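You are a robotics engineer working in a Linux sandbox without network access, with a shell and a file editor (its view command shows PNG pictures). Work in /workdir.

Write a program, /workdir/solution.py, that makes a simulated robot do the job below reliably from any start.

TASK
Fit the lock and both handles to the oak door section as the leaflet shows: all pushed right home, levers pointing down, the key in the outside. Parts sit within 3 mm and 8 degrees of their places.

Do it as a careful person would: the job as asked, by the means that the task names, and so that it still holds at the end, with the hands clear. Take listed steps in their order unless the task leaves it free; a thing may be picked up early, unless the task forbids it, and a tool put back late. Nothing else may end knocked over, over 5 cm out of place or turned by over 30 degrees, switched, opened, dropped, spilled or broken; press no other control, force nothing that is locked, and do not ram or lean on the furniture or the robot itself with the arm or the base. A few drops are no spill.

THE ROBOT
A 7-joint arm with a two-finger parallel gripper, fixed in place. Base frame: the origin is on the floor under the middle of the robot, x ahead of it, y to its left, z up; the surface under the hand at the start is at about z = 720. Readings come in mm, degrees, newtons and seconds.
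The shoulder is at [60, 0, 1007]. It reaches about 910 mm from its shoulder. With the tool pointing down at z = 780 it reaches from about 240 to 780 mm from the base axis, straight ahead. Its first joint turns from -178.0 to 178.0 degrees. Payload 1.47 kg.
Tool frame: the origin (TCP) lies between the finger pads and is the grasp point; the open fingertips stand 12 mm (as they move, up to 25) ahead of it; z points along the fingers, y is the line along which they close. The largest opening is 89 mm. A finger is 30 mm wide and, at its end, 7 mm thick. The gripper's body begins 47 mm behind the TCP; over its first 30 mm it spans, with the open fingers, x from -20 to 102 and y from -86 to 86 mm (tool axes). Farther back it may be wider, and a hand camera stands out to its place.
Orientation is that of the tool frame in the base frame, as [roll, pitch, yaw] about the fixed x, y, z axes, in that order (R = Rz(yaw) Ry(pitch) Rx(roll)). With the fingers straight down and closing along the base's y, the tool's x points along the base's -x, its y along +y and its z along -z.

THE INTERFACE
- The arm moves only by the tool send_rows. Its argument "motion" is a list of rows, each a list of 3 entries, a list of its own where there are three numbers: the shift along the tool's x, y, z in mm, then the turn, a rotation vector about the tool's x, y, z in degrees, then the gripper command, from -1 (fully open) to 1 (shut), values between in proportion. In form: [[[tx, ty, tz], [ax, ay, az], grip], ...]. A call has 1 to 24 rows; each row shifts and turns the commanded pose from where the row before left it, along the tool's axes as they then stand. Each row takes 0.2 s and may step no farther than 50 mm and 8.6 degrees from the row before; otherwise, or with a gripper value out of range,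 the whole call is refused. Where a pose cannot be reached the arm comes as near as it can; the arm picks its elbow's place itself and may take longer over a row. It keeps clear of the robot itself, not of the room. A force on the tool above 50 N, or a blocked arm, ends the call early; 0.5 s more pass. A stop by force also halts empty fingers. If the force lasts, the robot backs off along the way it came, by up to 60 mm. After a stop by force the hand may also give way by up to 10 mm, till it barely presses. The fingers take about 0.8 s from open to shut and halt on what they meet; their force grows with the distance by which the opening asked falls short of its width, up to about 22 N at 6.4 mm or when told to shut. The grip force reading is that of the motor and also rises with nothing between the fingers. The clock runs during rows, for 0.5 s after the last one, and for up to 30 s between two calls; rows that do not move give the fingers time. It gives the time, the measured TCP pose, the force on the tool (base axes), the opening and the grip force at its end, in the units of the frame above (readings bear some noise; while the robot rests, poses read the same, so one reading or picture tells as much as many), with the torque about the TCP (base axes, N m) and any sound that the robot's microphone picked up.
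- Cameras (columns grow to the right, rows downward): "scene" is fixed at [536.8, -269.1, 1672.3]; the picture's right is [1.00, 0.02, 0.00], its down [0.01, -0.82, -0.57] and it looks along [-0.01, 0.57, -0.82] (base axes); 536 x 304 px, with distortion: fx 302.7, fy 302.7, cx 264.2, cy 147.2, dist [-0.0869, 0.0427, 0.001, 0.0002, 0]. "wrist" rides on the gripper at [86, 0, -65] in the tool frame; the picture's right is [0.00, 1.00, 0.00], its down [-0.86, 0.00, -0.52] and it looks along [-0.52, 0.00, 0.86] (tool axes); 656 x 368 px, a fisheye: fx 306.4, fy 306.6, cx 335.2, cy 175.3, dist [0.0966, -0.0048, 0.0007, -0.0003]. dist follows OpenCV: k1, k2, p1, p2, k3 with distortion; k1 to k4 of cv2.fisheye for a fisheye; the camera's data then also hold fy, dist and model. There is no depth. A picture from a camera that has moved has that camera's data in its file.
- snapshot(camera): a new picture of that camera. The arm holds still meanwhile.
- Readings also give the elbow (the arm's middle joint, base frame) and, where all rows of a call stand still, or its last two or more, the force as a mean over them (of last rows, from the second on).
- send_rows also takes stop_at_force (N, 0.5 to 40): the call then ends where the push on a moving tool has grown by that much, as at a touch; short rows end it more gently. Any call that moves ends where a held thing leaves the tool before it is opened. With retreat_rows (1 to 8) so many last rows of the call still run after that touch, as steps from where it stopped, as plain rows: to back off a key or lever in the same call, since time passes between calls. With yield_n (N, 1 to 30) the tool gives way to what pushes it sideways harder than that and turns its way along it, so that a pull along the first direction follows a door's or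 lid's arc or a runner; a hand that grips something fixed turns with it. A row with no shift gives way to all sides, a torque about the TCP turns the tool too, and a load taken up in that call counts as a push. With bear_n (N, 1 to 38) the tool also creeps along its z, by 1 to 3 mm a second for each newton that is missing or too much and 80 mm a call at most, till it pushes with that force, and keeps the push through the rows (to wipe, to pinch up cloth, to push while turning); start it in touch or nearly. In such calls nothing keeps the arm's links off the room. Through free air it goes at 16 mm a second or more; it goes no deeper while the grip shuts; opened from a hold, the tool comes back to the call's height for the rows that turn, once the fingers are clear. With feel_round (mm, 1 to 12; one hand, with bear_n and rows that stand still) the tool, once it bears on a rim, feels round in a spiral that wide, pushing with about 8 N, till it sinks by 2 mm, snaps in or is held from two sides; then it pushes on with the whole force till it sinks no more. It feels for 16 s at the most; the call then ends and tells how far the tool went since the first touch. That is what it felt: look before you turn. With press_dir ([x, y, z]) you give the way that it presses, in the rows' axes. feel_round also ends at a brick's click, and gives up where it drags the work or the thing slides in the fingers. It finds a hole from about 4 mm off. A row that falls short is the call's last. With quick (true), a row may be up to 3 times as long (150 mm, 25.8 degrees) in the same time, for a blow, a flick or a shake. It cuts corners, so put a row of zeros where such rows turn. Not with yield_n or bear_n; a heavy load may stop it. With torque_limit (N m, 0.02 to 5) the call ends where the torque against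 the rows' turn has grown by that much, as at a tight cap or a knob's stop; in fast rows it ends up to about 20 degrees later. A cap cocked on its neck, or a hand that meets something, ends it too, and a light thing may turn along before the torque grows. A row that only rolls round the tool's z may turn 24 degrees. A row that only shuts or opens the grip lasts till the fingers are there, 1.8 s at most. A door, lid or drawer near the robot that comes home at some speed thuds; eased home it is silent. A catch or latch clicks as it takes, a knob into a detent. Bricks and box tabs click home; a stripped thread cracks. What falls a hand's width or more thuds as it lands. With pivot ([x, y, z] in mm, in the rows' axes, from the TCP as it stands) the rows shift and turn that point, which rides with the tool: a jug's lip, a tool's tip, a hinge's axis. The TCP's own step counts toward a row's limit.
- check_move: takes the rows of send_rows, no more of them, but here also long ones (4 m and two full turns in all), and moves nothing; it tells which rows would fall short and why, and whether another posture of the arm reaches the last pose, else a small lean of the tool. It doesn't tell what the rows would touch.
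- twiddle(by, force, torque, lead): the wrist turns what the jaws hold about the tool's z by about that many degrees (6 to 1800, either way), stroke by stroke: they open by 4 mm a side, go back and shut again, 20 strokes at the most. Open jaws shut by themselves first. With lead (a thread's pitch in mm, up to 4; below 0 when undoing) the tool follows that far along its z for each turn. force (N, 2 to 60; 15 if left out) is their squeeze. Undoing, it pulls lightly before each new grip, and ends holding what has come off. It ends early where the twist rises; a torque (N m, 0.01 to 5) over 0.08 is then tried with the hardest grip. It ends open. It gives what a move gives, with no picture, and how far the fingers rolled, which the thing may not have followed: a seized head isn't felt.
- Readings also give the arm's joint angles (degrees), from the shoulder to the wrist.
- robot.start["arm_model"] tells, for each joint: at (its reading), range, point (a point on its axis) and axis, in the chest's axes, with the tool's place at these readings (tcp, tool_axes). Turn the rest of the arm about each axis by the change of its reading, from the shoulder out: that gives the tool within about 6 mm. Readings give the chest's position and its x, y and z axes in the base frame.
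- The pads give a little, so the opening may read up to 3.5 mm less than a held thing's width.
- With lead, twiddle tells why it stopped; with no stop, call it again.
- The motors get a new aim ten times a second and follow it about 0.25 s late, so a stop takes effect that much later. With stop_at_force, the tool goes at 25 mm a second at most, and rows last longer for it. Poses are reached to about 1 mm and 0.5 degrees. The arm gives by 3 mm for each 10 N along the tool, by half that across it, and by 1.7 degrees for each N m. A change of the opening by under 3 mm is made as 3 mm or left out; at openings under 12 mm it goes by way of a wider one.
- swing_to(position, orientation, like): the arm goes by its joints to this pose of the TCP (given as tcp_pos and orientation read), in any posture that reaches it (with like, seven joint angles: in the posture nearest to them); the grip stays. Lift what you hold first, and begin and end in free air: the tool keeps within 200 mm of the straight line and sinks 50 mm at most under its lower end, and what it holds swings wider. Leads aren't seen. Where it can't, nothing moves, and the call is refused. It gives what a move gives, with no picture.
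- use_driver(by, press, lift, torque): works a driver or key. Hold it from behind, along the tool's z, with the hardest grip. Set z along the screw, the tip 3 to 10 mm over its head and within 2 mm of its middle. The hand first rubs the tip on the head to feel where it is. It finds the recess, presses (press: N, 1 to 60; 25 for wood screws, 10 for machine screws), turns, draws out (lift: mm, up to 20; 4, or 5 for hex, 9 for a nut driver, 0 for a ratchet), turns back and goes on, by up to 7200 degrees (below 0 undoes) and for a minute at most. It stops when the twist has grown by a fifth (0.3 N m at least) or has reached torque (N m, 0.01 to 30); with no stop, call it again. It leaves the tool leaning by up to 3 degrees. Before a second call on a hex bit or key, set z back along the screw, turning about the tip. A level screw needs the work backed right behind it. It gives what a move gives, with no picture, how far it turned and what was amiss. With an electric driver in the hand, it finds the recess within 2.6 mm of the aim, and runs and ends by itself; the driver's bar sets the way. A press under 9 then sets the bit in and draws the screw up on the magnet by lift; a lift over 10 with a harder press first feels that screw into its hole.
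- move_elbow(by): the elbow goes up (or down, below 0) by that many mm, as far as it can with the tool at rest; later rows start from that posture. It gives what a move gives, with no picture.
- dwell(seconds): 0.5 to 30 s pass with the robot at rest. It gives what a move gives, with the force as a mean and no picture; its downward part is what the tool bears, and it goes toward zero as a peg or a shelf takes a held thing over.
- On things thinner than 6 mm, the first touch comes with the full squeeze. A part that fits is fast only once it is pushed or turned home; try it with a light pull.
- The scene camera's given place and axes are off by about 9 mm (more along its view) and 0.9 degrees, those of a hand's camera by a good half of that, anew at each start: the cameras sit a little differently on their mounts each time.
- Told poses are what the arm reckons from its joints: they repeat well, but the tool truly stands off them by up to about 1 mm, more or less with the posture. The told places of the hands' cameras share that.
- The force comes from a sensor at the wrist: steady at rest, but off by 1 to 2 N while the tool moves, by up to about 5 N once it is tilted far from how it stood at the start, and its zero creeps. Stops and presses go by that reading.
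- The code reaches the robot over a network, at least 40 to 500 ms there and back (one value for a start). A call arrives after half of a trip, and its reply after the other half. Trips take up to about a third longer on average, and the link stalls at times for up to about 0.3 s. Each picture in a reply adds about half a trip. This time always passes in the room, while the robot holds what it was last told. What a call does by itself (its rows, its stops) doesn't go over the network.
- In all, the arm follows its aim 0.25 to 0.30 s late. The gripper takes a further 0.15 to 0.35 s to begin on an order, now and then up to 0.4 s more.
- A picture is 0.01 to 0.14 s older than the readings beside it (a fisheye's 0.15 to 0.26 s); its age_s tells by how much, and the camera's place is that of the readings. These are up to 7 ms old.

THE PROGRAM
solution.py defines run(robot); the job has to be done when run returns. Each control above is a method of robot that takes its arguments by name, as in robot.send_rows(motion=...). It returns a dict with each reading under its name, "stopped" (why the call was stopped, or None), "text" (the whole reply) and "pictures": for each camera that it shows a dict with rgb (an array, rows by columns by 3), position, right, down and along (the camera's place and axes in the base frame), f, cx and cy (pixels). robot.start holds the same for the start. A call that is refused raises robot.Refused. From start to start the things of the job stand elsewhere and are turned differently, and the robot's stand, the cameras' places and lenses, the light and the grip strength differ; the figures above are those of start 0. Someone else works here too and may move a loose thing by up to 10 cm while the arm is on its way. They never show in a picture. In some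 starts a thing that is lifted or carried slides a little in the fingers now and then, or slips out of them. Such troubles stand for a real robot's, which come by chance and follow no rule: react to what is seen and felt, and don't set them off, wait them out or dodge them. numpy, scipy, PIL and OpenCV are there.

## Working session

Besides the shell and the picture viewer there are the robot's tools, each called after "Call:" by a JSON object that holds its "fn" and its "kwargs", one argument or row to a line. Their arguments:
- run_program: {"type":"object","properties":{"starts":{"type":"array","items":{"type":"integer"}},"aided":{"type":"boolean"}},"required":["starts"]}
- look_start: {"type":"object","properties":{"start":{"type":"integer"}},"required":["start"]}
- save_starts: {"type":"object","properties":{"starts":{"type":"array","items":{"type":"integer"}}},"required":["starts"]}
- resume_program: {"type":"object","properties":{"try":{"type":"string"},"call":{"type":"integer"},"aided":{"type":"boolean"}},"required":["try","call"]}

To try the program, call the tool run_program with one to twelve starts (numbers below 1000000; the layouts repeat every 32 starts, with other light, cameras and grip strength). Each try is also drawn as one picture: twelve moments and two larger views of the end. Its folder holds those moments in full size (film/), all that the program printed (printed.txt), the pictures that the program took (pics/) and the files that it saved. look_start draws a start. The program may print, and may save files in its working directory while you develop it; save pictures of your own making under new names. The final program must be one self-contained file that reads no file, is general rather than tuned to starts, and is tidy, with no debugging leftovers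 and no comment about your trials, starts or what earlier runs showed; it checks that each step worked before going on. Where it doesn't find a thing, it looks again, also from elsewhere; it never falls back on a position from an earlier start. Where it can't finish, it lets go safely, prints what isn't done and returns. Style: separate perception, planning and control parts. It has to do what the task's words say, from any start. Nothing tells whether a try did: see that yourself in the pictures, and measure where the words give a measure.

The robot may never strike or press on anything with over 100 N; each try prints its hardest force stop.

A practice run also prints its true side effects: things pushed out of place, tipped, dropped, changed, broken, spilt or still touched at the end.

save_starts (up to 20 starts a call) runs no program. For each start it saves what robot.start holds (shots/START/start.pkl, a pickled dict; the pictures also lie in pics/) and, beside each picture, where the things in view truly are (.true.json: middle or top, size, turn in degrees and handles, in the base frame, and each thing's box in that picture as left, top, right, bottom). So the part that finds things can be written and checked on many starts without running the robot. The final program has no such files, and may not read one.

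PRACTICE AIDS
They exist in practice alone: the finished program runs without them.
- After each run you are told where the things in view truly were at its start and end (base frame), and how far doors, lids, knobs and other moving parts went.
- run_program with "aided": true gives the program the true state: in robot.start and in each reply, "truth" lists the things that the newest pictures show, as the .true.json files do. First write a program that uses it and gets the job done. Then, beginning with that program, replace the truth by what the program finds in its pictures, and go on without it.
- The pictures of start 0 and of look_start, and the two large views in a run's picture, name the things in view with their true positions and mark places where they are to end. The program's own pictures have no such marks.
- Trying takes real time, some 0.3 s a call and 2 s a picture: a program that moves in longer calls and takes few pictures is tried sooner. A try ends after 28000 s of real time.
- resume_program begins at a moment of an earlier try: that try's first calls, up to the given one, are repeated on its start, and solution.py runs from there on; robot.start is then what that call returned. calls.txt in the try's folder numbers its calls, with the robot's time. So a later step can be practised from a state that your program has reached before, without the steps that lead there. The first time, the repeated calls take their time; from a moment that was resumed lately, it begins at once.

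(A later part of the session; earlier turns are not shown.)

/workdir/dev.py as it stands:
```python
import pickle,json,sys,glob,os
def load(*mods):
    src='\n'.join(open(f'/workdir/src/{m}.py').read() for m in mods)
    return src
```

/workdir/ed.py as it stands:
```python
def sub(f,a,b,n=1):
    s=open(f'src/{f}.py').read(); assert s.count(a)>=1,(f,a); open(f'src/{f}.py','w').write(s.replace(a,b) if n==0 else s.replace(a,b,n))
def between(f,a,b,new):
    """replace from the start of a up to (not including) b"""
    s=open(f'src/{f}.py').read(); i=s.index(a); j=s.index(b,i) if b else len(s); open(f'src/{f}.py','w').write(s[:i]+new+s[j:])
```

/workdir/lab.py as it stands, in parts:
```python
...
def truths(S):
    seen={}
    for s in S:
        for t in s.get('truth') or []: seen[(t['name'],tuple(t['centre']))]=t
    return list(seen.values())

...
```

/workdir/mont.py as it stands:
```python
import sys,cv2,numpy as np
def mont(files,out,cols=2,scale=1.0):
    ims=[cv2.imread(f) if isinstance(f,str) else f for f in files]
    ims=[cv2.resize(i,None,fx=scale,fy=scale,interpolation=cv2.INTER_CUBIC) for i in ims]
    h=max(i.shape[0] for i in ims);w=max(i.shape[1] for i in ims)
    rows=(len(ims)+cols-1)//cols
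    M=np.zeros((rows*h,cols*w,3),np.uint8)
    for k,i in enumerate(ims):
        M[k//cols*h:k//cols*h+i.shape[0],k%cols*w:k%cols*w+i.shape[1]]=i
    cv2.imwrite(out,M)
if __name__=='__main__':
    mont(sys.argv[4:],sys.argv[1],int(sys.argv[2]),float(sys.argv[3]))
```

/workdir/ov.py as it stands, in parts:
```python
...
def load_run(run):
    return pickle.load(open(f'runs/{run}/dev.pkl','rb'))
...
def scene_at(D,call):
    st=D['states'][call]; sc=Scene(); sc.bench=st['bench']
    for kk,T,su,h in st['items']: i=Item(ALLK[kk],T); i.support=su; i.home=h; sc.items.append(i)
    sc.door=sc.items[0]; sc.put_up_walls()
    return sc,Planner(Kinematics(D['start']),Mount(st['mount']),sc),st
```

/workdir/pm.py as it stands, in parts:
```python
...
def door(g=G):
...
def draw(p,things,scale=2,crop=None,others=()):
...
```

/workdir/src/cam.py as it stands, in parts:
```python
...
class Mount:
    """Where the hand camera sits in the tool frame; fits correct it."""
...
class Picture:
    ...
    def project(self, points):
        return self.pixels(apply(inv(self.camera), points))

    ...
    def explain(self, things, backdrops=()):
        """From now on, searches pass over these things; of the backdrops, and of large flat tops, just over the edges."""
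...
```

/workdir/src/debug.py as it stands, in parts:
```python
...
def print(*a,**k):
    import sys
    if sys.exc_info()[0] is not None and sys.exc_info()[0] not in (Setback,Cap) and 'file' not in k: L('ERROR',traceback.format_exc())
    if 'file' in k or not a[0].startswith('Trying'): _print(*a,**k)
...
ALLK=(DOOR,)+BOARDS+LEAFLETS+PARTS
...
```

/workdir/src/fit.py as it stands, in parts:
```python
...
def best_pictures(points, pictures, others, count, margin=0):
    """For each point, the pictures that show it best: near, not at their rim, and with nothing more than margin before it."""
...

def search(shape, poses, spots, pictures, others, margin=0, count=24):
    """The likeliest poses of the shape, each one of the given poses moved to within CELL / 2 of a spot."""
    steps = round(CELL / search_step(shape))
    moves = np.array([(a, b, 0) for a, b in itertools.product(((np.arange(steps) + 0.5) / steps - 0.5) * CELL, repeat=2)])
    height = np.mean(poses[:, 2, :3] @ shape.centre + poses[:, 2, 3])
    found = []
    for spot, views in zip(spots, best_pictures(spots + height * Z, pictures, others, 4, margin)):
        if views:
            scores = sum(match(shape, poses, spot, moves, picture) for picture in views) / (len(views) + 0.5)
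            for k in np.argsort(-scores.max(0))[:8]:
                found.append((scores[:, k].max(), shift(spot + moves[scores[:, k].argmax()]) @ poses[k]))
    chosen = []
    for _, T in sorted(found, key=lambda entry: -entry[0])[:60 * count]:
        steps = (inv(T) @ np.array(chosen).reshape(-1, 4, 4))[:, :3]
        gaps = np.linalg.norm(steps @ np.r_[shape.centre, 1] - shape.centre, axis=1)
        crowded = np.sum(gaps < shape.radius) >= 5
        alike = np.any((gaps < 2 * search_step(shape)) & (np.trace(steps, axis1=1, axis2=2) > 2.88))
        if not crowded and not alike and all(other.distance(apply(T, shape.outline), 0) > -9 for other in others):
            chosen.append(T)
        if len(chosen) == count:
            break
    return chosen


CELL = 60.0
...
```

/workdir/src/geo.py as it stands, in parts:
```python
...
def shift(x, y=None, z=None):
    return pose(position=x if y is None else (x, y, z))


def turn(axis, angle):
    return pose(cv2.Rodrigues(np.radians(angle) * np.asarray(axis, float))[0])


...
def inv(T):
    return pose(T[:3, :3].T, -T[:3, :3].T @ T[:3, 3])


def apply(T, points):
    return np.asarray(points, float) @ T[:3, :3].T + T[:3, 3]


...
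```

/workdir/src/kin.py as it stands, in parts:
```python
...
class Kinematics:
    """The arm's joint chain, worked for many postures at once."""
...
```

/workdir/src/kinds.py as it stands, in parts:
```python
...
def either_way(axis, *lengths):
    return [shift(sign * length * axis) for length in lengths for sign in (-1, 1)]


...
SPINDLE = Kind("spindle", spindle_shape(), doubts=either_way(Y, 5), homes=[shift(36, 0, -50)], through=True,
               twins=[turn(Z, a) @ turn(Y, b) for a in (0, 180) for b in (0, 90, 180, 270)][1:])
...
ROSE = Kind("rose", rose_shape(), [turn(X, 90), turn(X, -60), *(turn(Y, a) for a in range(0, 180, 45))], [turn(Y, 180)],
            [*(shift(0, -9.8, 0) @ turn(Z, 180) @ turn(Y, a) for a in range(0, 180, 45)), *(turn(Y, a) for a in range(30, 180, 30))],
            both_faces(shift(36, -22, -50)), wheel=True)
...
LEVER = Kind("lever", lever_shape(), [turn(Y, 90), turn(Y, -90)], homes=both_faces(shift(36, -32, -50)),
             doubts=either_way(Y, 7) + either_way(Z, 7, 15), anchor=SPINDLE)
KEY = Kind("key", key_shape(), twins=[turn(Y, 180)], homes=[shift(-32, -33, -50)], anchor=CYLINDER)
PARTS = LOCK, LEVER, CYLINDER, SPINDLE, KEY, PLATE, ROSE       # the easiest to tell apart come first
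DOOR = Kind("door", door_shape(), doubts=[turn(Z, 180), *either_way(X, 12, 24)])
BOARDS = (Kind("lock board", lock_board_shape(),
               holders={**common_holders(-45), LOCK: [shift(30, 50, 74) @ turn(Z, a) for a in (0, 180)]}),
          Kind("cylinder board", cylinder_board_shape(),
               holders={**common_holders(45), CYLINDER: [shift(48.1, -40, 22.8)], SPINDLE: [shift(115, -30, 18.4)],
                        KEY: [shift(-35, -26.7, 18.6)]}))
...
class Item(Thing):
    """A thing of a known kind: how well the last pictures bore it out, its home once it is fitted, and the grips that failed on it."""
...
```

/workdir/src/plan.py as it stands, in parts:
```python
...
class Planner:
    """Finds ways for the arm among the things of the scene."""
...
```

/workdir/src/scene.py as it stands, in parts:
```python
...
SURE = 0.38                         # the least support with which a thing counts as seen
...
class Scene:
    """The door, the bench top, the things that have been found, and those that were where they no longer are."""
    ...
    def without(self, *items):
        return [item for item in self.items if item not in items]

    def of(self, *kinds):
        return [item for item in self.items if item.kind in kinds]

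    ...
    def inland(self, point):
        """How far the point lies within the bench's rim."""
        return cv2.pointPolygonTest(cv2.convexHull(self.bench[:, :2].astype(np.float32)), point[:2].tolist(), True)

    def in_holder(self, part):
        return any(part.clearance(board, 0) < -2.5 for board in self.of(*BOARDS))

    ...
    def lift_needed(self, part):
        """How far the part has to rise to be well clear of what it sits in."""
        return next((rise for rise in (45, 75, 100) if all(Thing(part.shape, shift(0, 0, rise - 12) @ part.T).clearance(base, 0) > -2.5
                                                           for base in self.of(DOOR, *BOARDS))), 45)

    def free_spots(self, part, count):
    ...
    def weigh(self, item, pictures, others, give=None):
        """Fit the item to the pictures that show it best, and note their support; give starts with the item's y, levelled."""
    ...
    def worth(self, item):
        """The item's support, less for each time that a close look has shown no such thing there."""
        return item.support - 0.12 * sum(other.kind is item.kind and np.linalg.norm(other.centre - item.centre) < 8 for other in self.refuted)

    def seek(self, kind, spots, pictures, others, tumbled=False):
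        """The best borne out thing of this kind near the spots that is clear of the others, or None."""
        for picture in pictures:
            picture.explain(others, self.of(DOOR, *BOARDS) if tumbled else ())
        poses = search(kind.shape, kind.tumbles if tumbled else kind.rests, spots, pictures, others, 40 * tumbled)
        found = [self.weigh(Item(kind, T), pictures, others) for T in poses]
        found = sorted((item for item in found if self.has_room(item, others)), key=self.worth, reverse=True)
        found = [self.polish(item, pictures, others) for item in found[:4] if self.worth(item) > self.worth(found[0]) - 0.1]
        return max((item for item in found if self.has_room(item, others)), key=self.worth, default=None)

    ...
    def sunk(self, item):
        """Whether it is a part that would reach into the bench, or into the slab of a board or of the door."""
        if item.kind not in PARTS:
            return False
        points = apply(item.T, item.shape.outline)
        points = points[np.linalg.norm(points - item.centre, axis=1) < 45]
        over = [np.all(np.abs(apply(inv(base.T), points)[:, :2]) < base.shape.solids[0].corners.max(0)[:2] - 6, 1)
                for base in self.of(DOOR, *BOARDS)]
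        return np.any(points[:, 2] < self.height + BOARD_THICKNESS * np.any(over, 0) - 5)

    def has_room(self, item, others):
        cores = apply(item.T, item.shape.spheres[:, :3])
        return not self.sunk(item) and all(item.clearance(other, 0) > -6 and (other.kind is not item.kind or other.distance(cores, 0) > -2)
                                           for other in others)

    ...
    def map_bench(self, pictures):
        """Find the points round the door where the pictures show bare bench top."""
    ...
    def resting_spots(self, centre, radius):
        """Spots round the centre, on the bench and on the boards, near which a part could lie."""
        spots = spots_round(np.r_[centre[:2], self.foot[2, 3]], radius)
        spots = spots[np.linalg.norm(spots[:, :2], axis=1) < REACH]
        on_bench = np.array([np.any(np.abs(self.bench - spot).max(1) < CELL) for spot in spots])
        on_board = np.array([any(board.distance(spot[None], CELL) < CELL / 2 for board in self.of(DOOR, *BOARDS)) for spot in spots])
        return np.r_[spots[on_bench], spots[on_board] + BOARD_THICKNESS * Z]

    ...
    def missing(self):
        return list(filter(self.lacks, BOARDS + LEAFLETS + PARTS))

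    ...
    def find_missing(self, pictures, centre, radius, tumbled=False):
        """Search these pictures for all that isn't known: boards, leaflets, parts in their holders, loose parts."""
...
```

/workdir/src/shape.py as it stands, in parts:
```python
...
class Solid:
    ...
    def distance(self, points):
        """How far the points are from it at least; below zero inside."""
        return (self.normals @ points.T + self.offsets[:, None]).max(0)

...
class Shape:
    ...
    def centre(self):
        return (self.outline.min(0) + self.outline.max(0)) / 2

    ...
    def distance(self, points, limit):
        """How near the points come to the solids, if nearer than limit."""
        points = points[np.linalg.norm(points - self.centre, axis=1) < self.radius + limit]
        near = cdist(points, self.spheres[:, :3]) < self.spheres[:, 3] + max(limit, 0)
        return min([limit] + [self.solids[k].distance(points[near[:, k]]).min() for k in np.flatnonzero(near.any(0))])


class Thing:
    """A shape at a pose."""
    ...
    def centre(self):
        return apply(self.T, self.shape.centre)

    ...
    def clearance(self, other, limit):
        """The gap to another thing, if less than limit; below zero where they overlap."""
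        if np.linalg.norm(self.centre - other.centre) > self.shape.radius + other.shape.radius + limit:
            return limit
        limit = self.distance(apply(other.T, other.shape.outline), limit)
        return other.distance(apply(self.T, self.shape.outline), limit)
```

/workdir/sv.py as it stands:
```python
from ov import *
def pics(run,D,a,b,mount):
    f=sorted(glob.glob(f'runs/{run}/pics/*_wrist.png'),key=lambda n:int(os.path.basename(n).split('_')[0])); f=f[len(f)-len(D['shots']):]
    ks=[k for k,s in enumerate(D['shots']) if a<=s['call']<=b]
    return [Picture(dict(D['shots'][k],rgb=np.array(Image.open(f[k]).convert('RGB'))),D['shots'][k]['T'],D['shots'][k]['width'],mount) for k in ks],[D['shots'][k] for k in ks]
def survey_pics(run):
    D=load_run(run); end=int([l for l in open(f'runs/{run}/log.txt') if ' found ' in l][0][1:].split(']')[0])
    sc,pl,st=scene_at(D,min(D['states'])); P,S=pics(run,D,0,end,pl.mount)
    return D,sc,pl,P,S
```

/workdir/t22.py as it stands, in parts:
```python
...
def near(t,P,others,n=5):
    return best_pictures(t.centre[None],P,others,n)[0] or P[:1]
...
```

```bash
cd /workdir && cat > t62.py <<'E'
from sv import *
for run in sys.argv[1:]:
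    D=load_run(run); S=D['shots']; TR=truths(S)
    st=S[-1]['state']; sc=Scene()
    for kk,T,su,h in st['items']: i=Item(ALLK[kk],T); i.support=su; sc.items.append(i)
    sc.door=sc.items[0]
    print(run)
    seen={}
    for s in S:
        for x in s['truth']: seen[(x['name'],tuple(x['centre']))]=x
    for (n,c),x in seen.items():
        if n in('lever rose','steel lever','keyhole plate','sash lock'):
            print(' ',n,c,[np.round(apply(inv(b.T),np.array(c,float))).tolist() for b in sc.of(*BOARDS) if b.distance(np.array([c],float),100)<100],{k:v for k,v in x.items() if k not in('name','centre','box')})
    for i in sc.of(ROSE,LEVER): print('   found',i.kind.name,i.centre.round(),i.T[2,:3].round(2),round(i.support,2))
E
python3 t62.py 046_start29 046_start30 046_start26; cat lab.py | head -60
```

```text
046_start29
  sash lock (337.0, 576.0, 772.0) [[36.0, 22.0, 44.0]] {'size': [22.0, 190.0, 86.0], 'yaw': 124.0, 'tilt': 0, 'foot_top_z': [729.0, 815.0]}
  lever rose (418.0, 534.0, 754.0) [[78.0, -59.0, 26.0]] {'size': [23.0, 50.0, 50.0], 'yaw': -120.0, 'tilt': 0, 'foot_top_z': [729.0, 779.0]}
  keyhole plate (362.0, 512.0, 754.0) [[20.0, -45.0, 26.0]] {'size': [10.0, 50.0, 50.0], 'yaw': -55.0, 'tilt': 0, 'foot_top_z': [729.0, 779.0]}
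  steel lever (206.0, 359.0, 729.0) [[-196.0, -81.0, 1.0]] {'size': [58.0, 19.0, 124.0], 'yaw': -56.0, 'tilt': 90, 'foot_top_z': [720.0, 739.0]}
  lever rose (579.0, -27.0, 754.0) [[-100.0, -55.0, 26.0]] {'size': [23.0, 50.0, 50.0], 'yaw': -129.0, 'tilt': 0, 'foot_top_z': [729.0, 779.0]}
  keyhole plate (588.0, 128.0, 754.0) [[20.0, 44.0, 26.0]] {'size': [10.0, 50.0, 50.0], 'yaw': -43.0, 'tilt': 0, 'foot_top_z': [729.0, 779.0]}
  steel lever (392.0, 89.0, 729.0) [[-143.0, 161.0, 1.0]] {'size': [58.0, 19.0, 124.0], 'yaw': 9.0, 'tilt': 90, 'foot_top_z': [720.0, 739.0]}
   found lever [206. 360. 728.] [1.   0.02 0.02] 0.44
   found lever [393.  90. 731.] [1.   0.04 0.01] 0.44
   found rose [580. -26. 756.] [ 0. -0.  1.] 0.56
046_start30
  sash lock (156.0, 617.0, 763.0) [[-16.0, 125.0, 34.0]] {'size': [22.0, 190.0, 86.0], 'yaw': 137.0, 'tilt': 0, 'foot_top_z': [720.0, 806.0]}
  lever rose (386.0, 472.0, 745.0) [[57.0, -137.0, 17.0]] {'size': [23.0, 50.0, 50.0], 'yaw': -73.0, 'tilt': 0, 'foot_top_z': [720.0, 770.0]}
  keyhole plate (297.0, 515.0, 754.0) [[20.0, -45.0, 25.0]] {'size': [10.0, 50.0, 50.0], 'yaw': -48.0, 'tilt': 0, 'foot_top_z': [729.0, 779.0]}
  steel lever (217.0, 418.0, 791.0) [[-104.0, -63.0, 62.0]] {'size': [58.0, 19.0, 124.0], 'yaw': 132.0, 'tilt': 0, 'foot_top_z': [729.0, 853.0]}
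  lever rose (495.0, 143.0, 754.0) [[-62.0, 70.0, 26.0]] {'size': [23.0, 50.0, 50.0], 'yaw': -163.0, 'tilt': 0, 'foot_top_z': [729.0, 779.0]}
  keyhole plate (573.0, 179.0, 754.0) [[20.0, 45.0, 26.0]] {'size': [10.0, 50.0, 50.0], 'yaw': -48.0, 'tilt': 0, 'foot_top_z': [729.0, 779.0]}
  steel lever (435.0, 202.0, 729.0) [[-68.0, 154.0, 2.0]] {'size': [58.0, 19.0, 124.0], 'yaw': -46.0, 'tilt': 90, 'foot_top_z': [720.0, 739.0]}
   found lever [211. 411. 792.] [0.16 0.01 0.99] 0.45
   found lever [435. 201. 733.] [ 0.99  0.13 -0.01] 0.44
   found rose [390. 460. 746.] [-1.   -0.01  0.05] 0.48
046_start26
  sash lock (147.0, 680.0, 731.0) [[-5.0, 148.0, 3.0]] {'size': [22.0, 190.0, 86.0], 'yaw': 141.0, 'tilt': 84, 'foot_top_z': [716.0, 746.0]}
  lever rose (447.0, 576.0, 745.0) [[134.0, -138.0, 17.0]] {'size': [23.0, 50.0, 50.0], 'yaw': -145.0, 'tilt': 0, 'foot_top_z': [720.0, 770.0]}
  keyhole plate (301.0, 562.0, 754.0) [[21.0, -45.0, 26.0]] {'size': [10.0, 50.0, 50.0], 'yaw': -45.0, 'tilt': 0, 'foot_top_z': [729.0, 779.0]}
  steel lever (246.0, 393.0, 729.0) [[-138.0, -125.0, 0.0]] {'size': [58.0, 19.0, 124.0], 'yaw': 125.0, 'tilt': 90, 'foot_top_z': [720.0, 739.0]}
  lever rose (531.0, 265.0, 745.0) [[-27.0, 152.0, 17.0]] {'size': [23.0, 50.0, 50.0], 'yaw': -29.0, 'tilt': 0, 'foot_top_z': [720.0, 770.0]}
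  keyhole plate (640.0, 223.0, 754.0) [[20.0, 45.0, 26.0]] {'size': [10.0, 50.0, 50.0], 'yaw': -45.0, 'tilt': 0, 'foot_top_z': [729.0, 779.0]}
  steel lever (413.0, 155.0, 712.0) [[-188.0, 157.0, -16.0]] {'size': [58.0, 19.0, 124.0], 'yaw': 150.0, 'tilt': 90, 'foot_top_z': [681.0, 742.0]}
   found lever [246. 394. 731.] [ 1.   -0.01  0.01] 0.5
   found lever [395. 165. 724.] [ 0.94 -0.35  0.03] 0.39
   found rose [531. 266. 744.] [ 0.01  0.02 -1.  ] 0.58
   found rose [446. 576. 745.] [ 0.12  0.02 -0.99] 0.54
from dev import *
import time
from mont import mont
MODS=['geo','shape','models','cam','fit','kinds','scene','kin','grips','plan']
exec(load(*MODS))
np.set_printoptions(suppress=True,linewidth=170,precision=2)
NOMINAL=twist([86.2,0,-64.3,-24.38,-24.35,87.6])
def pictures(run,mount=None):
    S=pickle.load(open(f'runs/{run}/shots.pkl','rb')); m=Mount(NOMINAL.copy() if mount is None else mount)
    return [Picture(s,s['T'],s['width'],m) for s in S],S
def draw(p,things,scale=2,crop=None,others=(),label=''):
    im=cv2.resize(np.ascontiguousarray(p.rgb[:,:,::-1]),None,fx=scale,fy=scale,interpolation=cv2.INTER_CUBIC)
    for t in things:
        e=Edges(p,t,list(things)+list(others),2)
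        if not len(e.points): continue
        w,tr=e.misses(1.0)
        for o,k in zip(e.origin,tr):
            cv2.circle(im,tuple((((o+0.5)*scale-0.5)*16).astype(int)),16,(0,255,0) if k>0.35 else (0,0,255),-1,cv2.LINE_AA,4)
    if crop is not None: im=np.ascontiguousarray(im[int(max(0,crop[1])*scale):int(crop[3]*scale),int(max(0,crop[0])*scale):int(crop[2]*scale)])
    if label and im.size: cv2.putText(im,str(label),(4,16),0,0.55,(0,255,255),2)
    return im
def truths(S):
    seen={}
    for s in S:
        for t in s.get('truth') or []: seen[(t['name'],tuple(t['centre']))]=t
    return list(seen.values())

NAMES={'lock':'sash lock','cylinder':'lock cylinder','spindle':'square spindle','keyhole plate':'keyhole plate','rose':'lever rose','lever':'steel lever','key':'door key'}
def err(item,TR):
    return min([np.linalg.norm(item.centre-x['centre']) for x in TR if x['name']==NAMES.get(item.kind.name,item.kind.name)] or [-1])
ALL={k.name+str(i):k for i,k in enumerate((DOOR,)+BOARDS+LEAFLETS+PARTS)}
def dump(sc,mount,f): pickle.dump(([( [n for n in ALL if ALL[n] is i.kind][0],i.T,i.support) for i in sc.items],sc.bench,mount.T),open(f,'wb'))
def undump(f):
    it,b,M=pickle.load(open(f,'rb')); sc=Scene(); sc.bench=b
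    for n,T,s in it: i=Item(ALL[n],T); i.support=s; sc.items.append(i)
    sc.door=sc.items[0]; sc.put_up_walls(); return sc,M

KIN=Kinematics(pickle.load(open('/workdir/shots/0/start.pkl','rb')))
```

```bash
cd /workdir && cat > t63.py <<'E'
# crops of survey pictures round a point: run x y z
from sv import *
ims=[]
for a in sys.argv[1:]:
    run,c=a.split(':'); c=np.array(eval(c),float)
    D,sc,pl,P,S=survey_pics(run)
    V=best_pictures(c[None],P,[],4)[0]
    row=[]
    for p in V:
        u=p.project(c[None])[0]; u=np.clip(u,(70,60),(656-70,368-60)).astype(int)
        row.append(draw(p,[i for i in sc.items if i.kind in PARTS],2.5,(u[0]-70,u[1]-60,u[0]+70,u[1]+60),others=sc.items,label=run[9:]))
    row+=[0*row[0]]*(4-len(row)); ims.append(np.hstack(row))
cv2.imwrite('ov.png',np.vstack(ims))
E
python3 t63.py 046_start29:418,534,754 046_start30:495,143,754 046_start30:386,472,745 046_start26:413,155,712
```

```text
Traceback (most recent call last):
  File "/workdir/t63.py", line 6, in <module>
    D,sc,pl,P,S=survey_pics(run)
                ~~~~~~~~~~~^^^^^
  File "/workdir/sv.py", line 8, in survey_pics
    sc,pl,st=scene_at(D,min(D['states'])); P,S=pics(run,D,0,end,pl.mount)
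                        ~~~^^^^^^^^^^^^^
ValueError: min() iterable argument is empty
```

View /workdir/ov.png

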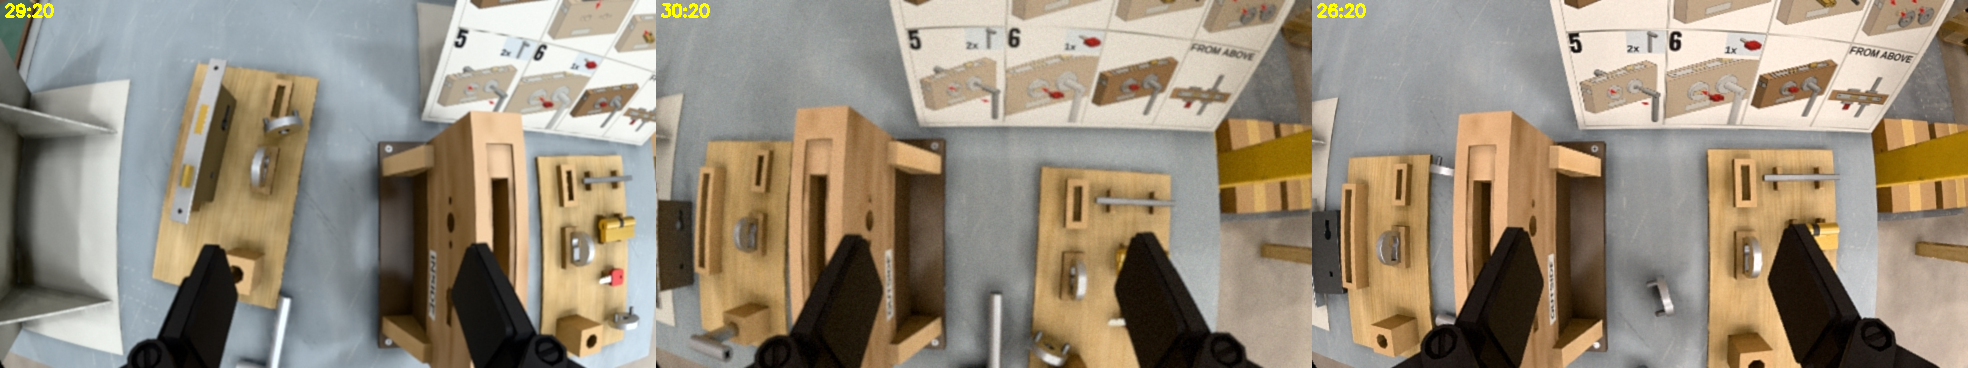

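```bash
cd /workdir && python3 - <<'E'
s=open('sv.py').read()
s=s.replace("    sc,pl,st=scene_at(D,min(D['states']));","""    if not D['states']:
        st=dict(D['shots'][-1]['state'],bench=np.zeros((0,3))); sc=Scene()
        for kk,T,su,h in st['items']: i=Item(ALLK[kk],T); i.support=su; sc.items.append(i)
        sc.door=sc.items[0]; pl=Planner(Kinematics(D['start']),Mount(st['mount']),sc); P,S=pics(run,D,0,end,pl.mount); sc.map_bench(P)
        return D,sc,pl,P,S
    sc,pl,st=scene_at(D,min(D['states']));""")
open('sv.py','w').write(s)
E
python3 t63.py 046_start29:418,534,754 046_start30:495,143,754 046_start30:386,472,745 046_start26:413,155,712
```

```text
(no output)
```

View /workdir/ov.png

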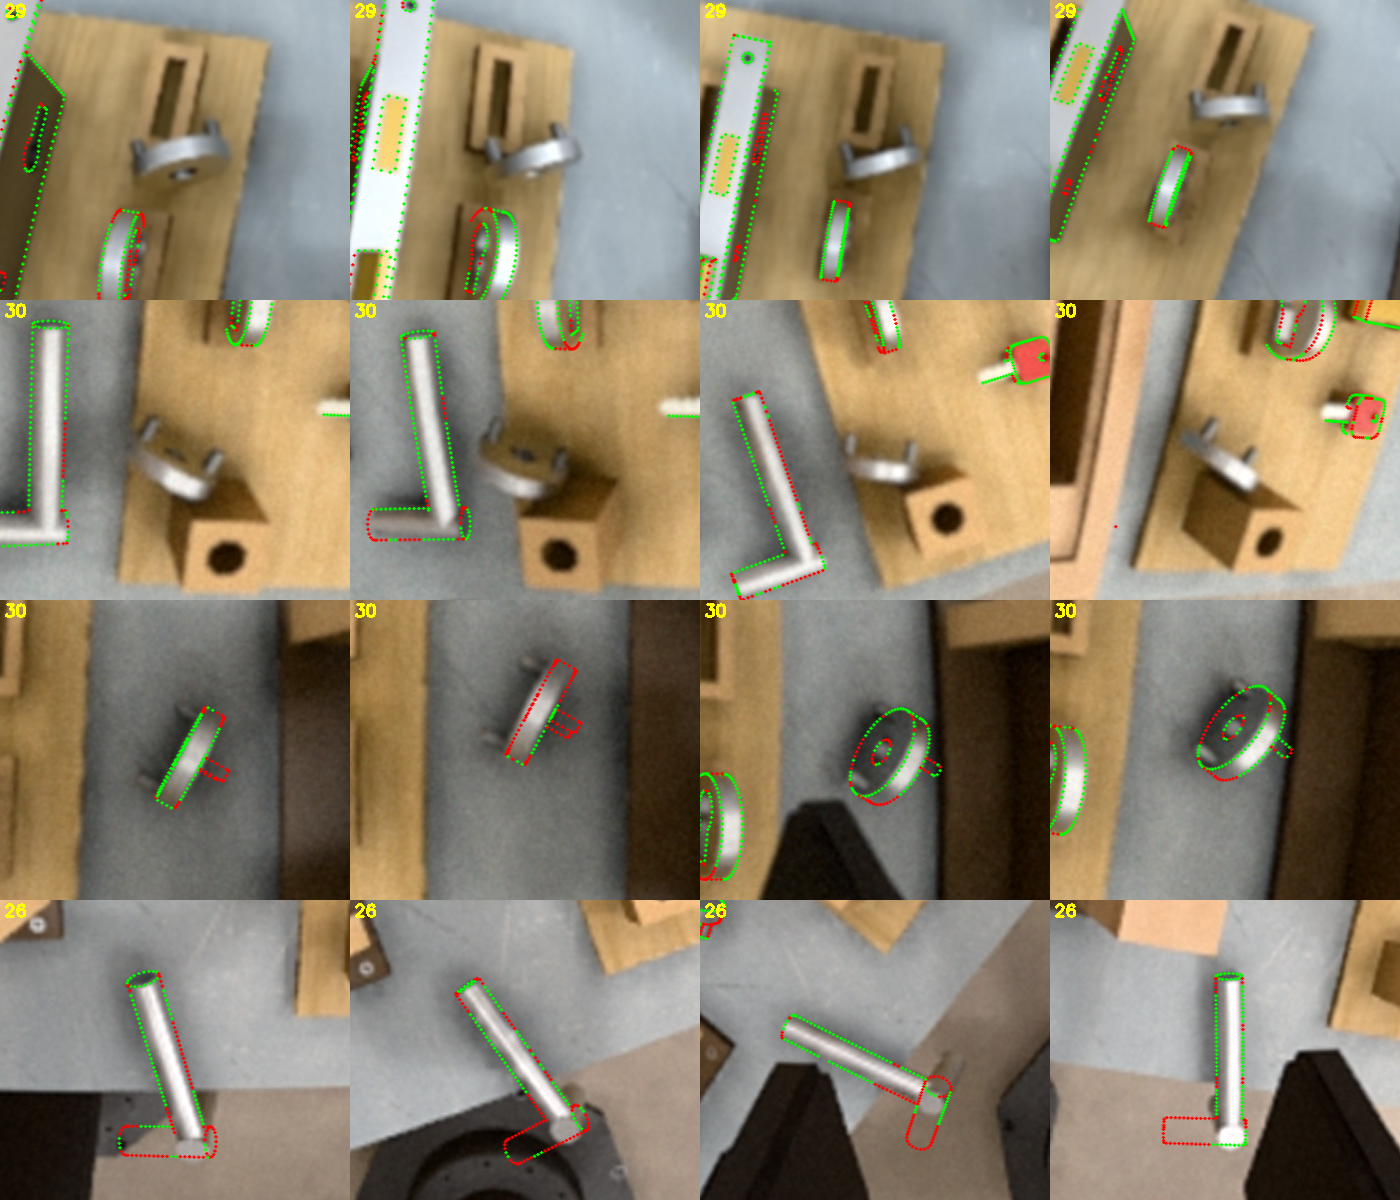

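```bash
cd /workdir && cat > t64.py <<'E'
from sv import *
for run,c in (('046_start29',(418,534,754)),('046_start30',(495,143,754))):
    D,sc,pl,P,S=survey_pics(run); c=np.array(c,float)
    others=sc.items
    for p in P: p.explain(others,())
    spots=sc.resting_spots(sc.door.centre,600); near=spots[np.abs(spots-c)[:,:2].max(1)<45]; print(run,near.round(), len(spots))
    print(' views',[len(v) for v in best_pictures(near+25*Z,P,others,4,0)])
    for sp in (near,spots):
        poses=search(ROSE.shape,ROSE.rests,sp,P,others,0)
        f=[sc.weigh(Item(ROSE,T),P,others) for T in poses]
        print(' '.join(f"e{np.linalg.norm(i.centre-c):.0f}/{i.support:.2f}{'S' if sc.sunk(i) else ''}{'' if sc.has_room(i,others) else 'X'}" for i in f))
E
python3 t64.py; cat src/cam.py
```

```text
046_start29 [[382. 533. 720.]
 [442. 533. 720.]
 [382. 533. 729.]
 [442. 533. 729.]] 247
 views [4, 4, 4, 4]
e1/0.50 e1/0.47 e11/0.38 e8/0.38 e1/0.50 e15/0.24 e19/0.24SX e26/0.16SX e20/0.17 e35/0.13
e724/0.17 e720/0.17 e724/0.11 e731/0.13SX e730/0.13 e677/0.24SX e683/0.17 e712/0.12SX e479/0.10 e484/0.07SX e466/0.10SX e483/0.09 e480/0.07 e480/0.09SX e430/0.11 e433/0.11 e671/0.21 e501/0.06SX e470/0.16 e432/0.10SX e481/0.18 e445/0.08SX e448/0.07SX e432/0.06
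046_start30 [[502. 124. 721.]
 [502. 184. 721.]
 [502. 124. 729.]
 [502. 184. 729.]] 223
 views [4, 4, 4, 4]
e1/0.44 e2/0.42 e1/0.46 e13/0.41 e1/0.48 e67/0.13 e66/0.14 e35/0.13SX e37/0.15 e67/0.13 e67/0.12 e66/0.13
e316/0.24SX e279/0.14SX e395/0.13SX e305/0.16SX e315/0.23SX e345/0.16SX e279/0.15SX e279/0.13SX e306/0.14 e392/0.12SX e381/0.17 e311/0.20SX e131/0.09 e292/0.13SX e133/0.11SX e245/0.09 e131/0.10 e243/0.09 e133/0.09 e131/0.10 e305/0.10SX e147/0.13SX e123/0.09SX e304/0.10SX
# =============================================================================
# Perception: pictures, and fitting shapes to the edges in them
# =============================================================================

EDGE_WAYS = 8                       # edges are sorted into so many directions
JITTERS = np.array([step for step in itertools.product(np.arange(-1.5, 1.6, 0.75), repeat=2) if np.hypot(*step) < 1.8])    # pixels
BORDER = 100                        # blank pixels round the maps of edges


class Mount:
    """Where the hand camera sits in the tool frame; fits correct it."""

    def __init__(self, T):
        self.T = T


class Picture:
    """A picture of the hand camera, with the tool's pose and opening at that moment."""

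    def __init__(self, data, tool, opening, mount):
        self.rgb, self.tool, self.mount = data["rgb"], tool, mount
        self.blinds = [Thing(fingers_shape(round(opening)), tool)]
        self.focal, self.centre = np.array([data["f"], data["fy"]]), np.array([data["cx"], data["cy"]])
        self.distortion = [float(k) for k in data["dist"]]
        self.size = np.array(self.rgb.shape[1::-1])
        opponent = np.array([[0.33, 0.34, 0.33], [0.8, -0.8, 0], [0.45, 0.45, -0.9]], np.float32)
        tones = self.rgb.astype(np.float32) @ opponent.T
        self.tones = cv2.GaussianBlur(tones * np.float32(140 / np.percentile(tones[..., 0], 75)), (0, 0), 0.6)
        self.explain([])

    def move_to(self, tool):
        self.tool, self.blinds = tool, [Thing(blind.shape, tool @ inv(self.tool) @ blind.T) for blind in self.blinds]

    def in_tool_frame(self, things):
        """The same picture with the tool at the origin; the things hide in it what they hid."""
        twin = copy.copy(self)
        twin.blinds = [*self.blinds, *things]
        twin.move_to(np.eye(4))
        return twin

    @property
    def camera(self):
        return self.tool @ self.mount.T

    @property
    def eye(self):
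        return self.camera[:3, 3]

    def pixels(self, local):
        """Pixels of points that are given in the camera's frame."""
        off_axis = np.hypot(local[..., 0], local[..., 1]) + 1e-9
        angle = np.arctan2(off_axis, local[..., 2])
        (k1, k2, k3, k4), square = self.distortion, angle * angle
        radius = angle * (1 + square * (k1 + square * (k2 + square * (k3 + square * k4))))
        return local[..., :2] * (radius / off_axis)[..., None] * self.focal + self.centre

    def project(self, points):
        return self.pixels(apply(inv(self.camera), points))

    def sample(self, pixels):
        pixels = np.ascontiguousarray(pixels, np.float32)
        return cv2.remap(self.tones, pixels, None, cv2.INTER_LINEAR, borderMode=cv2.BORDER_REPLICATE)

    def visible(self, points, things):
        """Which points are in the picture, with neither the fingers nor one of the things before them."""
        pixels = self.project(points)
        seen = np.all((pixels >= 3) & (pixels <= self.size - 4), -1)
        things, eye = [*self.blinds, *things], self.eye
        towards = np.array([thing.centre for thing in things]) - eye
        near = (unit(points[seen] - eye) @ towards.T) ** 2 > (towards ** 2).sum(1) - [thing.shape.radius ** 2 for thing in things]
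        for thing in itertools.compress(things, near.any(0)):
            seen[seen] = ~thing.hides(eye, points[seen])
        return seen

    def explain(self, things, backdrops=()):
        """From now on, searches pass over these things; of the backdrops, and of large flat tops, just over the edges."""
        self.free, self.maps = np.ones(self.rgb.shape[:2], np.uint8), {}
        for thing in [*self.blinds, *things]:
            for solid in thing.shape.solids if thing not in backdrops else ():
                outline = apply(inv(self.camera) @ thing.T, solid.outline)
                flat_top = thing.shape.radius > 150 and np.ptp(solid.corners[:, 2]) < 30
                if not flat_top and outline[:, 2].min() > 5:
                    cv2.fillConvexPoly(self.free, cv2.convexHull(self.pixels(outline).astype(np.int32)), 0)
            points = apply(thing.T, thing.shape.points)
            for u, v in self.project(points[self.visible(points, [thing])]).astype(int):
                cv2.circle(self.free, (u, v), 2, 0, -1)
        self.free = cv2.erode(self.free, np.ones((5, 5)))

    def evidence(self, scale):
        """Maps, shrunk by scale: of unexplained edges in each direction, and of how ill each colour suits."""
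        if scale not in self.maps:
            tones, free = (cv2.resize(image, None, fx=1 / scale, fy=1 / scale, interpolation=cv2.INTER_AREA)
                           for image in (self.tones, self.free.astype(np.float32)))
            gx, gy = (cv2.Scharr(tones, -1, *way, scale=1 / 16) for way in ((1, 0), (0, 1)))
            doubled = ((gy - 1j * gx) ** 2).sum(2) / (np.abs(tones[..., 0]) / 120 + 0.15)
            strength = free ** 2 * np.abs(doubled) / (np.abs(doubled) + 14.0 ** 2)
            layers = [strength * np.cos(np.angle(doubled) - 2 * np.pi * k / EDGE_WAYS).clip(0) ** 2 for k in range(EDGE_WAYS)]
            layers = np.array([cv2.GaussianBlur(cv2.dilate(layer, np.ones((3, 3))), (0, 0), 0.8) for layer in layers])
            layers = np.r_[layers - 0.8 * layers.mean(0), -2 * free * np.moveaxis(colour_misfit(tones), -1, 0)]
            self.maps[scale] = np.pad((60 * layers).astype(np.int8), ((0, 0), (BORDER, BORDER), (BORDER, BORDER)))
        return self.maps[scale]


def colour_misfit(tones):
    """From 0 to 1, how ill these tones suit GREY, YELLOW and RED."""
    red, yellow = (tones[..., k] / (tones[..., 0] + 15) for k in (1, 2))
    return np.stack([(yellow - 0.25) / 0.2, (0.3 - yellow) / 0.15, (0.45 - red) / 0.2], -1).clip(0, 1)


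class Edges:
    """A thing's visible edge points in one picture, each with the steps in tone across it."""

    def __init__(self, picture, thing, things, reach):
        self.picture, self.thing = picture, thing
        points, tangents = thing.shape.edges(apply(inv(thing.T), picture.eye))
        seen = picture.visible(apply(thing.T, points), things)
        pixels = picture.project(apply(thing.T, points))
        along = picture.project(apply(thing.T, points + tangents)) - pixels
        seen &= np.linalg.norm(along, axis=1) > 0.15
        self.rounded = np.flatnonzero(seen) >= len(thing.shape.points)
        self.points, self.origin, along = points[seen], pixels[seen], unit(along[seen])
        self.normals = along @ np.array([[0.0, 1], [-1, 0]])
        self.offsets, self.strengths = np.zeros((2, len(self.points), 4))
        if len(self.points):
            self.find_steps(along, reach)

    def smeared(self, lines, along, shifts):
        """The mean tones on these lines of pixels as they are shifted along the edge."""
        pixels = lines + np.reshape(shifts, (-1, 1, 1, 1)) * along[:, None]
        return self.picture.sample(pixels.reshape(-1, *lines.shape[1:])).reshape(*pixels.shape[:3], 3).mean(0)

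    def find_steps(self, along, reach):
        across = np.arange(-reach - 1.5, reach + 1.6, 0.5)
        lines = self.origin[:, None] + across[:, None] * self.normals[:, None]
        profile = self.smeared(lines, along, (-1.3, 0, 1.3))
        light = np.abs(profile[..., :1]) / 120 + 0.15
        change = profile[:, 2:] - profile[:, :-2]
        if self.rounded.any():              # polished rods have highlights within, so their sides are told by hue
            wide = self.smeared(lines[self.rounded], along[self.rounded], np.arange(-4.5, 5, 1.5))
            hue = wide / (wide[..., :1] + 15)
            change[self.rounded, :, 1:] = 600 * light[self.rounded, 1:-1] * (hue[:, 2:, 1:] - hue[:, :-2, 1:])
            change[self.rounded, :, 0] *= 0.2
        step = np.linalg.norm(change / np.sqrt(light[:, 1:-1]), axis=2)
        before, at, after = step[:, :-2], step[:, 1:-1], step[:, 2:]
        peaks = np.where((at > before) & (at >= after) & (at > 3.0), at, 0)
        place = across[2:-2] + 0.25 * (before - after) / np.minimum(before - 2 * at + after, -1e-6)
        best = np.argsort(-peaks, 1)[:, :4]
        self.offsets = np.take_along_axis(place, best, 1).clip(-reach - 1, reach + 1)
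        self.strengths = np.take_along_axis(peaks, best, 1)

    def misses(self, spread):
        """Each point's way in pixels to its likeliest step, and the trust in that step."""
        moved = np.sum((self.picture.project(apply(self.thing.T, self.points)) - self.origin) * self.normals, 1)
        ways = self.offsets - moved[:, None]
        trust = self.strengths ** 2 / (self.strengths ** 2 + 8.0 ** 2) * np.exp(-0.5 * (ways / spread) ** 2)
        best = np.argmax(trust * self.strengths ** 0.5, 1)[:, None]
        return np.take_along_axis(ways, best, 1)[:, 0], np.take_along_axis(trust, best, 1)[:, 0]

    def agreement(self):
        """From 0 to 1, how well steps lie on the edges, on all sides of the thing, once the picture is shifted a little to suit."""
        ways = self.offsets - (JITTERS @ self.normals.T)[..., None]
        trust = (self.strengths ** 2 / (self.strengths ** 2 + 8.0 ** 2) * np.exp(-0.5 * ways ** 2)).max(2)
        weights = 1 / np.exp(-0.5 * cdist(self.origin, self.origin, "sqeuclidean") / 1.5 ** 2).sum(1)
        outward = self.normals * np.where(np.sum(self.normals * (self.origin - self.origin.mean(0)), 1) < 0, -1, 1)[:, None]
        sides = (heading(outward.T) % 360 // 45).astype(int)
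        shares, trusted = np.bincount(sides, weights), np.bincount(sides, weights * trust[np.argmax(trust @ weights)])
        return np.average(np.cbrt(trusted / shares.clip(1e-9)), weights=shares) ** 3

    def slopes(self, about):
        """How the points move across their edges with a twist of the thing in the frame about, and of the camera."""
        points = apply(inv(about) @ self.thing.T, self.points)
        to_camera = inv(self.picture.camera) @ about
        local = apply(to_camera, points)
        rate = np.sum((self.picture.pixels(local[:, None] + 0.01 * np.eye(3)) - self.picture.pixels(local)[:, None])
                      * self.normals[:, None], 2) / 0.01
        own = rate @ to_camera[:3, :3]
        return np.c_[own, np.radians(np.cross(points, own)), -rate, -np.radians(np.cross(local, rate))]
```

```bash
cd /workdir && cat > t64.py <<'E'
from sv import *
ims=[]
for run,c in (('046_start29',(418,534,754)),('046_start30',(495,143,754))):
    D,sc,pl,P,S=survey_pics(run); c=np.array(c,float)
    others=sc.items
    for p in P: p.explain(others,())
    spots=sc.resting_spots(sc.door.centre,600)
    t=time.time(); poses=search(ROSE.shape,ROSE.rests,spots,P,others,0,200); print(time.time()-t,len(poses))
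    print(' '.join(f"{np.linalg.norm(Item(ROSE,T).centre-c):.0f}{'S' if sc.sunk(Item(ROSE,T)) else ''}" for T in poses))
    t=time.time(); f=[sc.weigh(Item(ROSE,T),P,others) for T in poses[:24]]; print(time.time()-t)
    row=[]
    for T in poses[:16:4]:
        i=Item(ROSE,T); p=best_pictures(i.centre[None],P,others,4)[0][0]
        u=p.project(i.centre[None])[0]; u=np.clip(u,(70,60),(656-70,368-60)).astype(int)
        row.append(draw(p,[i],2,(u[0]-70,u[1]-60,u[0]+70,u[1]+60),others=sc.items,label=run[9:]))
    ims.append(np.hstack(row))
cv2.imwrite('ov.png',np.vstack(ims))
E
python3 t64.py
```

```text
8.312465190887451 200
743 739 724 724 726 675 685 705 479 485 464 487 484 479 453 436 672 498 462 436 462 440 442 436 677 435 442 462 424 419 462 458 424 675 437 423 509S 442 424 423 667 509 490 487 667 419 4 667 510S 421 415 4 13 421 425 427 561 558 558 283 288 427 288 427 558 561 283 283 510 13 447 414 4 510S 447 456 425 403 511 620 447 511 687 411 624 415 511 487 705 620 487 620 463 620 511 695 422 263 413 487 415 463 487 707 260 687 465 24S 707 687 260 704 463 711 695 263 685 584 689 711 618 584 496 726 580 726 726 444 265 23S 505 138 403 459 464 272 726 496 400 138S 395 220 427 133 683 267 272 25S 267 126 528S 496S 400 668 540 126 23 144 609 220 543 494S 609 267 420 618 37S 389 392 722 360 489S 718 453 614 354 129 528 426 665 140 360 679 430 365 453 426 366 183 292 115 388 376 617 408 426 744 339 371 704
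1.3955814838409424
7.253551959991455 200
314 269 389 302 314 340 269 269 307 386 378 309 131 289 132 252 131 252 133 131 299 148 123 294 287 148 288 723 378 728 123 148 741 726 117 744 143 118 144 381 6 9S 732 770 386 359 118 743 389 386 743 770 772 348 384 730 261 351 10 100 99 99 100 374 471 14 3 68 266 723 266 85 356 474 348 272 266 348 458 292 472 272 231 473 453 292 231 474 213 263 85 272 471 67 81 339 159 37S 223 94 458 158 199 458 273 337 267 306 367 353 271 36 270 273 223 236 204 273 147 270 254 353 128 292 337 315 270 255 82 352 353 413 143 311 47 346 675 338 250 58 353 131 315 315 327 425 425 200 147 338 94 200 159 328 425 413 275 562 539 254 328 328 562 161 487 142S 314 91 717 542S 261 526 562 714 677 669 714 562 551 539 170 162 80 672 163S 669 261 142S 511 708 159 142S 163S 170 554 249 142S 170 549 542S
1.3673372268676758
```

View /workdir/ov.png

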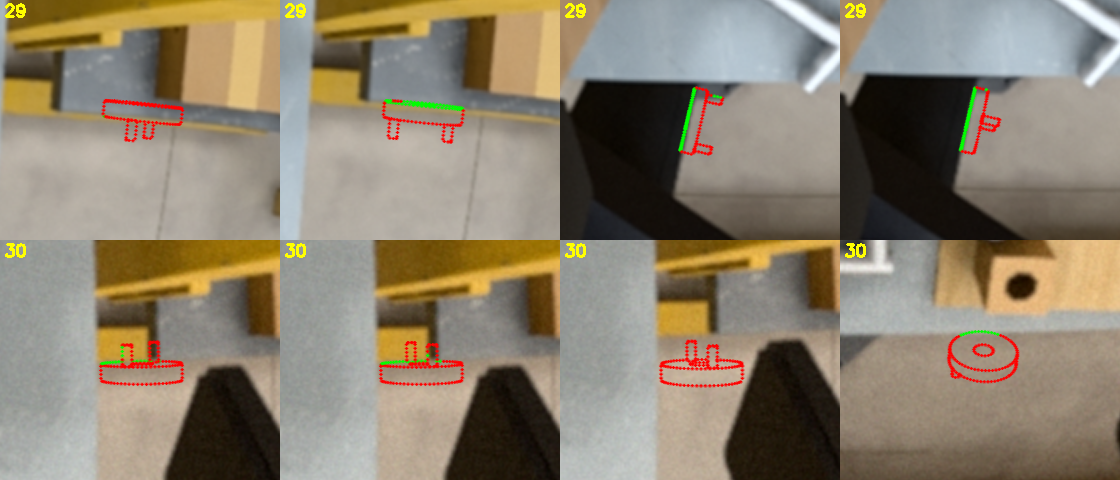

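```bash
cd /workdir && cp -r src bak/src_046 && cat > p2.py <<'E'
from ed import *
sub('fit','''def search(shape, poses, spots, pictures, others, margin=0, count=24):
    """The likeliest poses of the shape, each one of the given poses moved to within CELL / 2 of a spot."""''','''def search(shape, poses, spots, pictures, others, margin=0):
    """Yield poses of the shape, the likeliest first, each one of the given poses moved to within CELL / 2 of a spot."""''')
sub('fit','''key=lambda entry: -entry[0])[:60 * count]:''','''key=lambda entry: -entry[0]):''')
sub('fit','''            chosen.append(T)
        if len(chosen) == count:
            break
    return chosen
''','''            chosen.append(T)
            yield T
''')
sub('scene','''        found = [self.weigh(Item(kind, T), pictures, others) for T in poses]
        found = sorted((item for item in found if self.has_room(item, others)), key=self.worth, reverse=True)
''','''        guesses, found = filter(self.over_bench, (Item(kind, T) for T in poses)), []
        for _ in range(4 if kind in PARTS else 1):
            batch = [self.weigh(item, pictures, others) for item in itertools.islice(guesses, 24)]
            found = sorted(found + [item for item in batch if self.has_room(item, others)], key=self.worth, reverse=True)
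            if found and self.worth(found[0]) > SURE + 0.05:
                break
''')
sub('scene','''    def in_holder(self, part):''','''    def over_bench(self, item):
        return item.kind not in PARTS or self.inland(item.centre) > -item.shape.radius / 2

    def in_holder(self, part):''')
sub('scene','''        points = points[np.linalg.norm(points - item.centre, axis=1) < 45]
''','''        points = points[np.linalg.norm(points - item.centre, axis=1) < 45]
''')
sub('scene','''        return next((rise for rise in (45, 75, 100) if all(Thing(part.shape, shift(0, 0, rise - 12) @ part.T).clearance(base, 0) > -2.5
                                                           for base in self.of(DOOR, *BOARDS))), 45)
''','''        least = 45 + max(0, self.height - apply(part.T, part.shape.outline)[:, 2].min())
        return next((rise for rise in (least, 75, 100) if all(Thing(part.shape, shift(0, 0, rise - 12) @ part.T).clearance(base, 0) > -2.5
                                                              for base in self.of(DOOR, *BOARDS))), least)
''')
sub('kinds','''             doubts=either_way(Y, 7) + either_way(Z, 7, 15), anchor=SPINDLE)''','''             doubts=[*either_way(Y, 7), *either_way(Z, 7, 15), *(shift(-46.6 * Y) @ turn(Z, a) @ shift(46.6 * Y) for a in range(45, 360, 45))],
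             anchor=SPINDLE)''')
E
python3 p2.py; cat > t65.py <<'E'
# redo the survey's part search offline
from sv import *
for run in sys.argv[1:]:
    D,sc,pl,P,S=survey_pics(run); TR=truths(S)
    sc.items=[i for i in sc.items if i.kind not in PARTS]; t=time.time()
    sc.find_missing(P,sc.door.centre,600)
    print(run[9:],' '.join(f"{i.kind.name[:4]}{i.support*100:.0f}"+(f"(e{err(i,TR):.0f})" if err(i,TR)>6 else '') for i in sc.of(*PARTS)),'MISSING',[k.name for k in sc.missing()],f'{time.time()-t:.0f}s',flush=True)
E
(python3 t65.py 046_start29 046_start26 046_start22 046_start24 046_start28 046_start44 > o1.txt 2>&1 &  python3 t65.py 046_start30 046_start23 046_start25 046_start27 046_start31 046_start49 > o2.txt 2>&1; wait); cat o1.txt o2.txt
```

```text
29 keyh56 cyli63 spin65 key73 keyh54 lock66 leve44 leve44 rose56 rose49 MISSING [] 51s
26 keyh65 keyh66 cyli73 spin65 key77 lock60 leve51 leve40(e24) rose57 rose54 MISSING [] 63s
22 keyh66 cyli64 spin68 key75 keyh67 lock74 leve56 leve53 rose52 rose51 MISSING [] 53s
24 keyh70 cyli69 spin71 key79 keyh70 lock75 leve55 leve55 rose64 rose51 MISSING [] 51s
28 keyh57 cyli67 spin66 key73 keyh56 lock62 leve48 leve47 rose47 rose47 MISSING [] 47s
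44 keyh61 cyli70 spin70 key77 keyh61 lock66 leve60 leve51 rose58 rose58 MISSING [] 48s
30 keyh54 cyli58 spin62 key69 leve46(e9) keyh53 lock65 leve44 rose49 rose48 MISSING [] 49s
23 keyh62 cyli61 spin65 key75 keyh53 lock75 leve53 leve41 rose61 rose58 MISSING [] 58s
25 keyh53 cyli61 spin69 key74 keyh64 lock72 leve52 leve45 rose74 rose50 MISSING [] 52s
27 keyh57 cyli62 spin65 key73 keyh52 lock67 leve51 leve47 rose55 rose46 MISSING [] 47s
31 leve56 keyh68 leve61 keyh68 cyli69 spin67 key76 lock68 rose58 rose50 MISSING [] 38s
49 keyh63 cyli71 spin70 key74 keyh68 lock80 leve55 leve51 rose56 rose54 MISSING [] 53s
```

```bash
cd /workdir && cat > t66.py <<'E'
from sv import *
D,sc,pl,P,S=survey_pics('046_start26'); TR=truths(S)
lv=[i for i in sc.of(LEVER) if err(i,TR)>6][0]; others=sc.without(lv); ims=[]
for a in range(0,360,30):
    i=sc.weigh(Item(LEVER,lv.T@shift(-46.6*Y)@turn(Z,a)@shift(46.6*Y)),P,others)
    print(a,f'{i.support:.2f} e{err(i,TR):.0f}',i.T[2,:3].round(2),sc.sunk(i),sc.has_room(i,others),round(sc.inland(i.centre)))
E
python3 t66.py
```

```text
0 0.40 e25 [ 0.93 -0.35  0.02] False True 7
30 0.41 e14 [ 0.46 -0.89  0.03] True False 8
60 0.51 e2 [-0.15 -0.99 -0.  ] True False 12
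90 0.50 e1 [-0.19 -0.98  0.  ] True False 12
120 0.40 e8 [-0.56 -0.83  0.04] True False 14
150 0.37 e16 [-0.9  -0.43  0.07] False True 14
180 0.34 e24 [-0.99  0.14  0.07] False True 15
210 0.36 e32 [-0.66  0.74  0.07] False True 13
240 0.38 e37 [-0.06  1.    0.05] False True 12
270 0.39 e37 [0.21 0.98 0.04] False True 11
300 0.34 e37 [0.63 0.78 0.07] False True 9
330 0.37 e29 [ 1.   -0.06  0.05] False True 6
```

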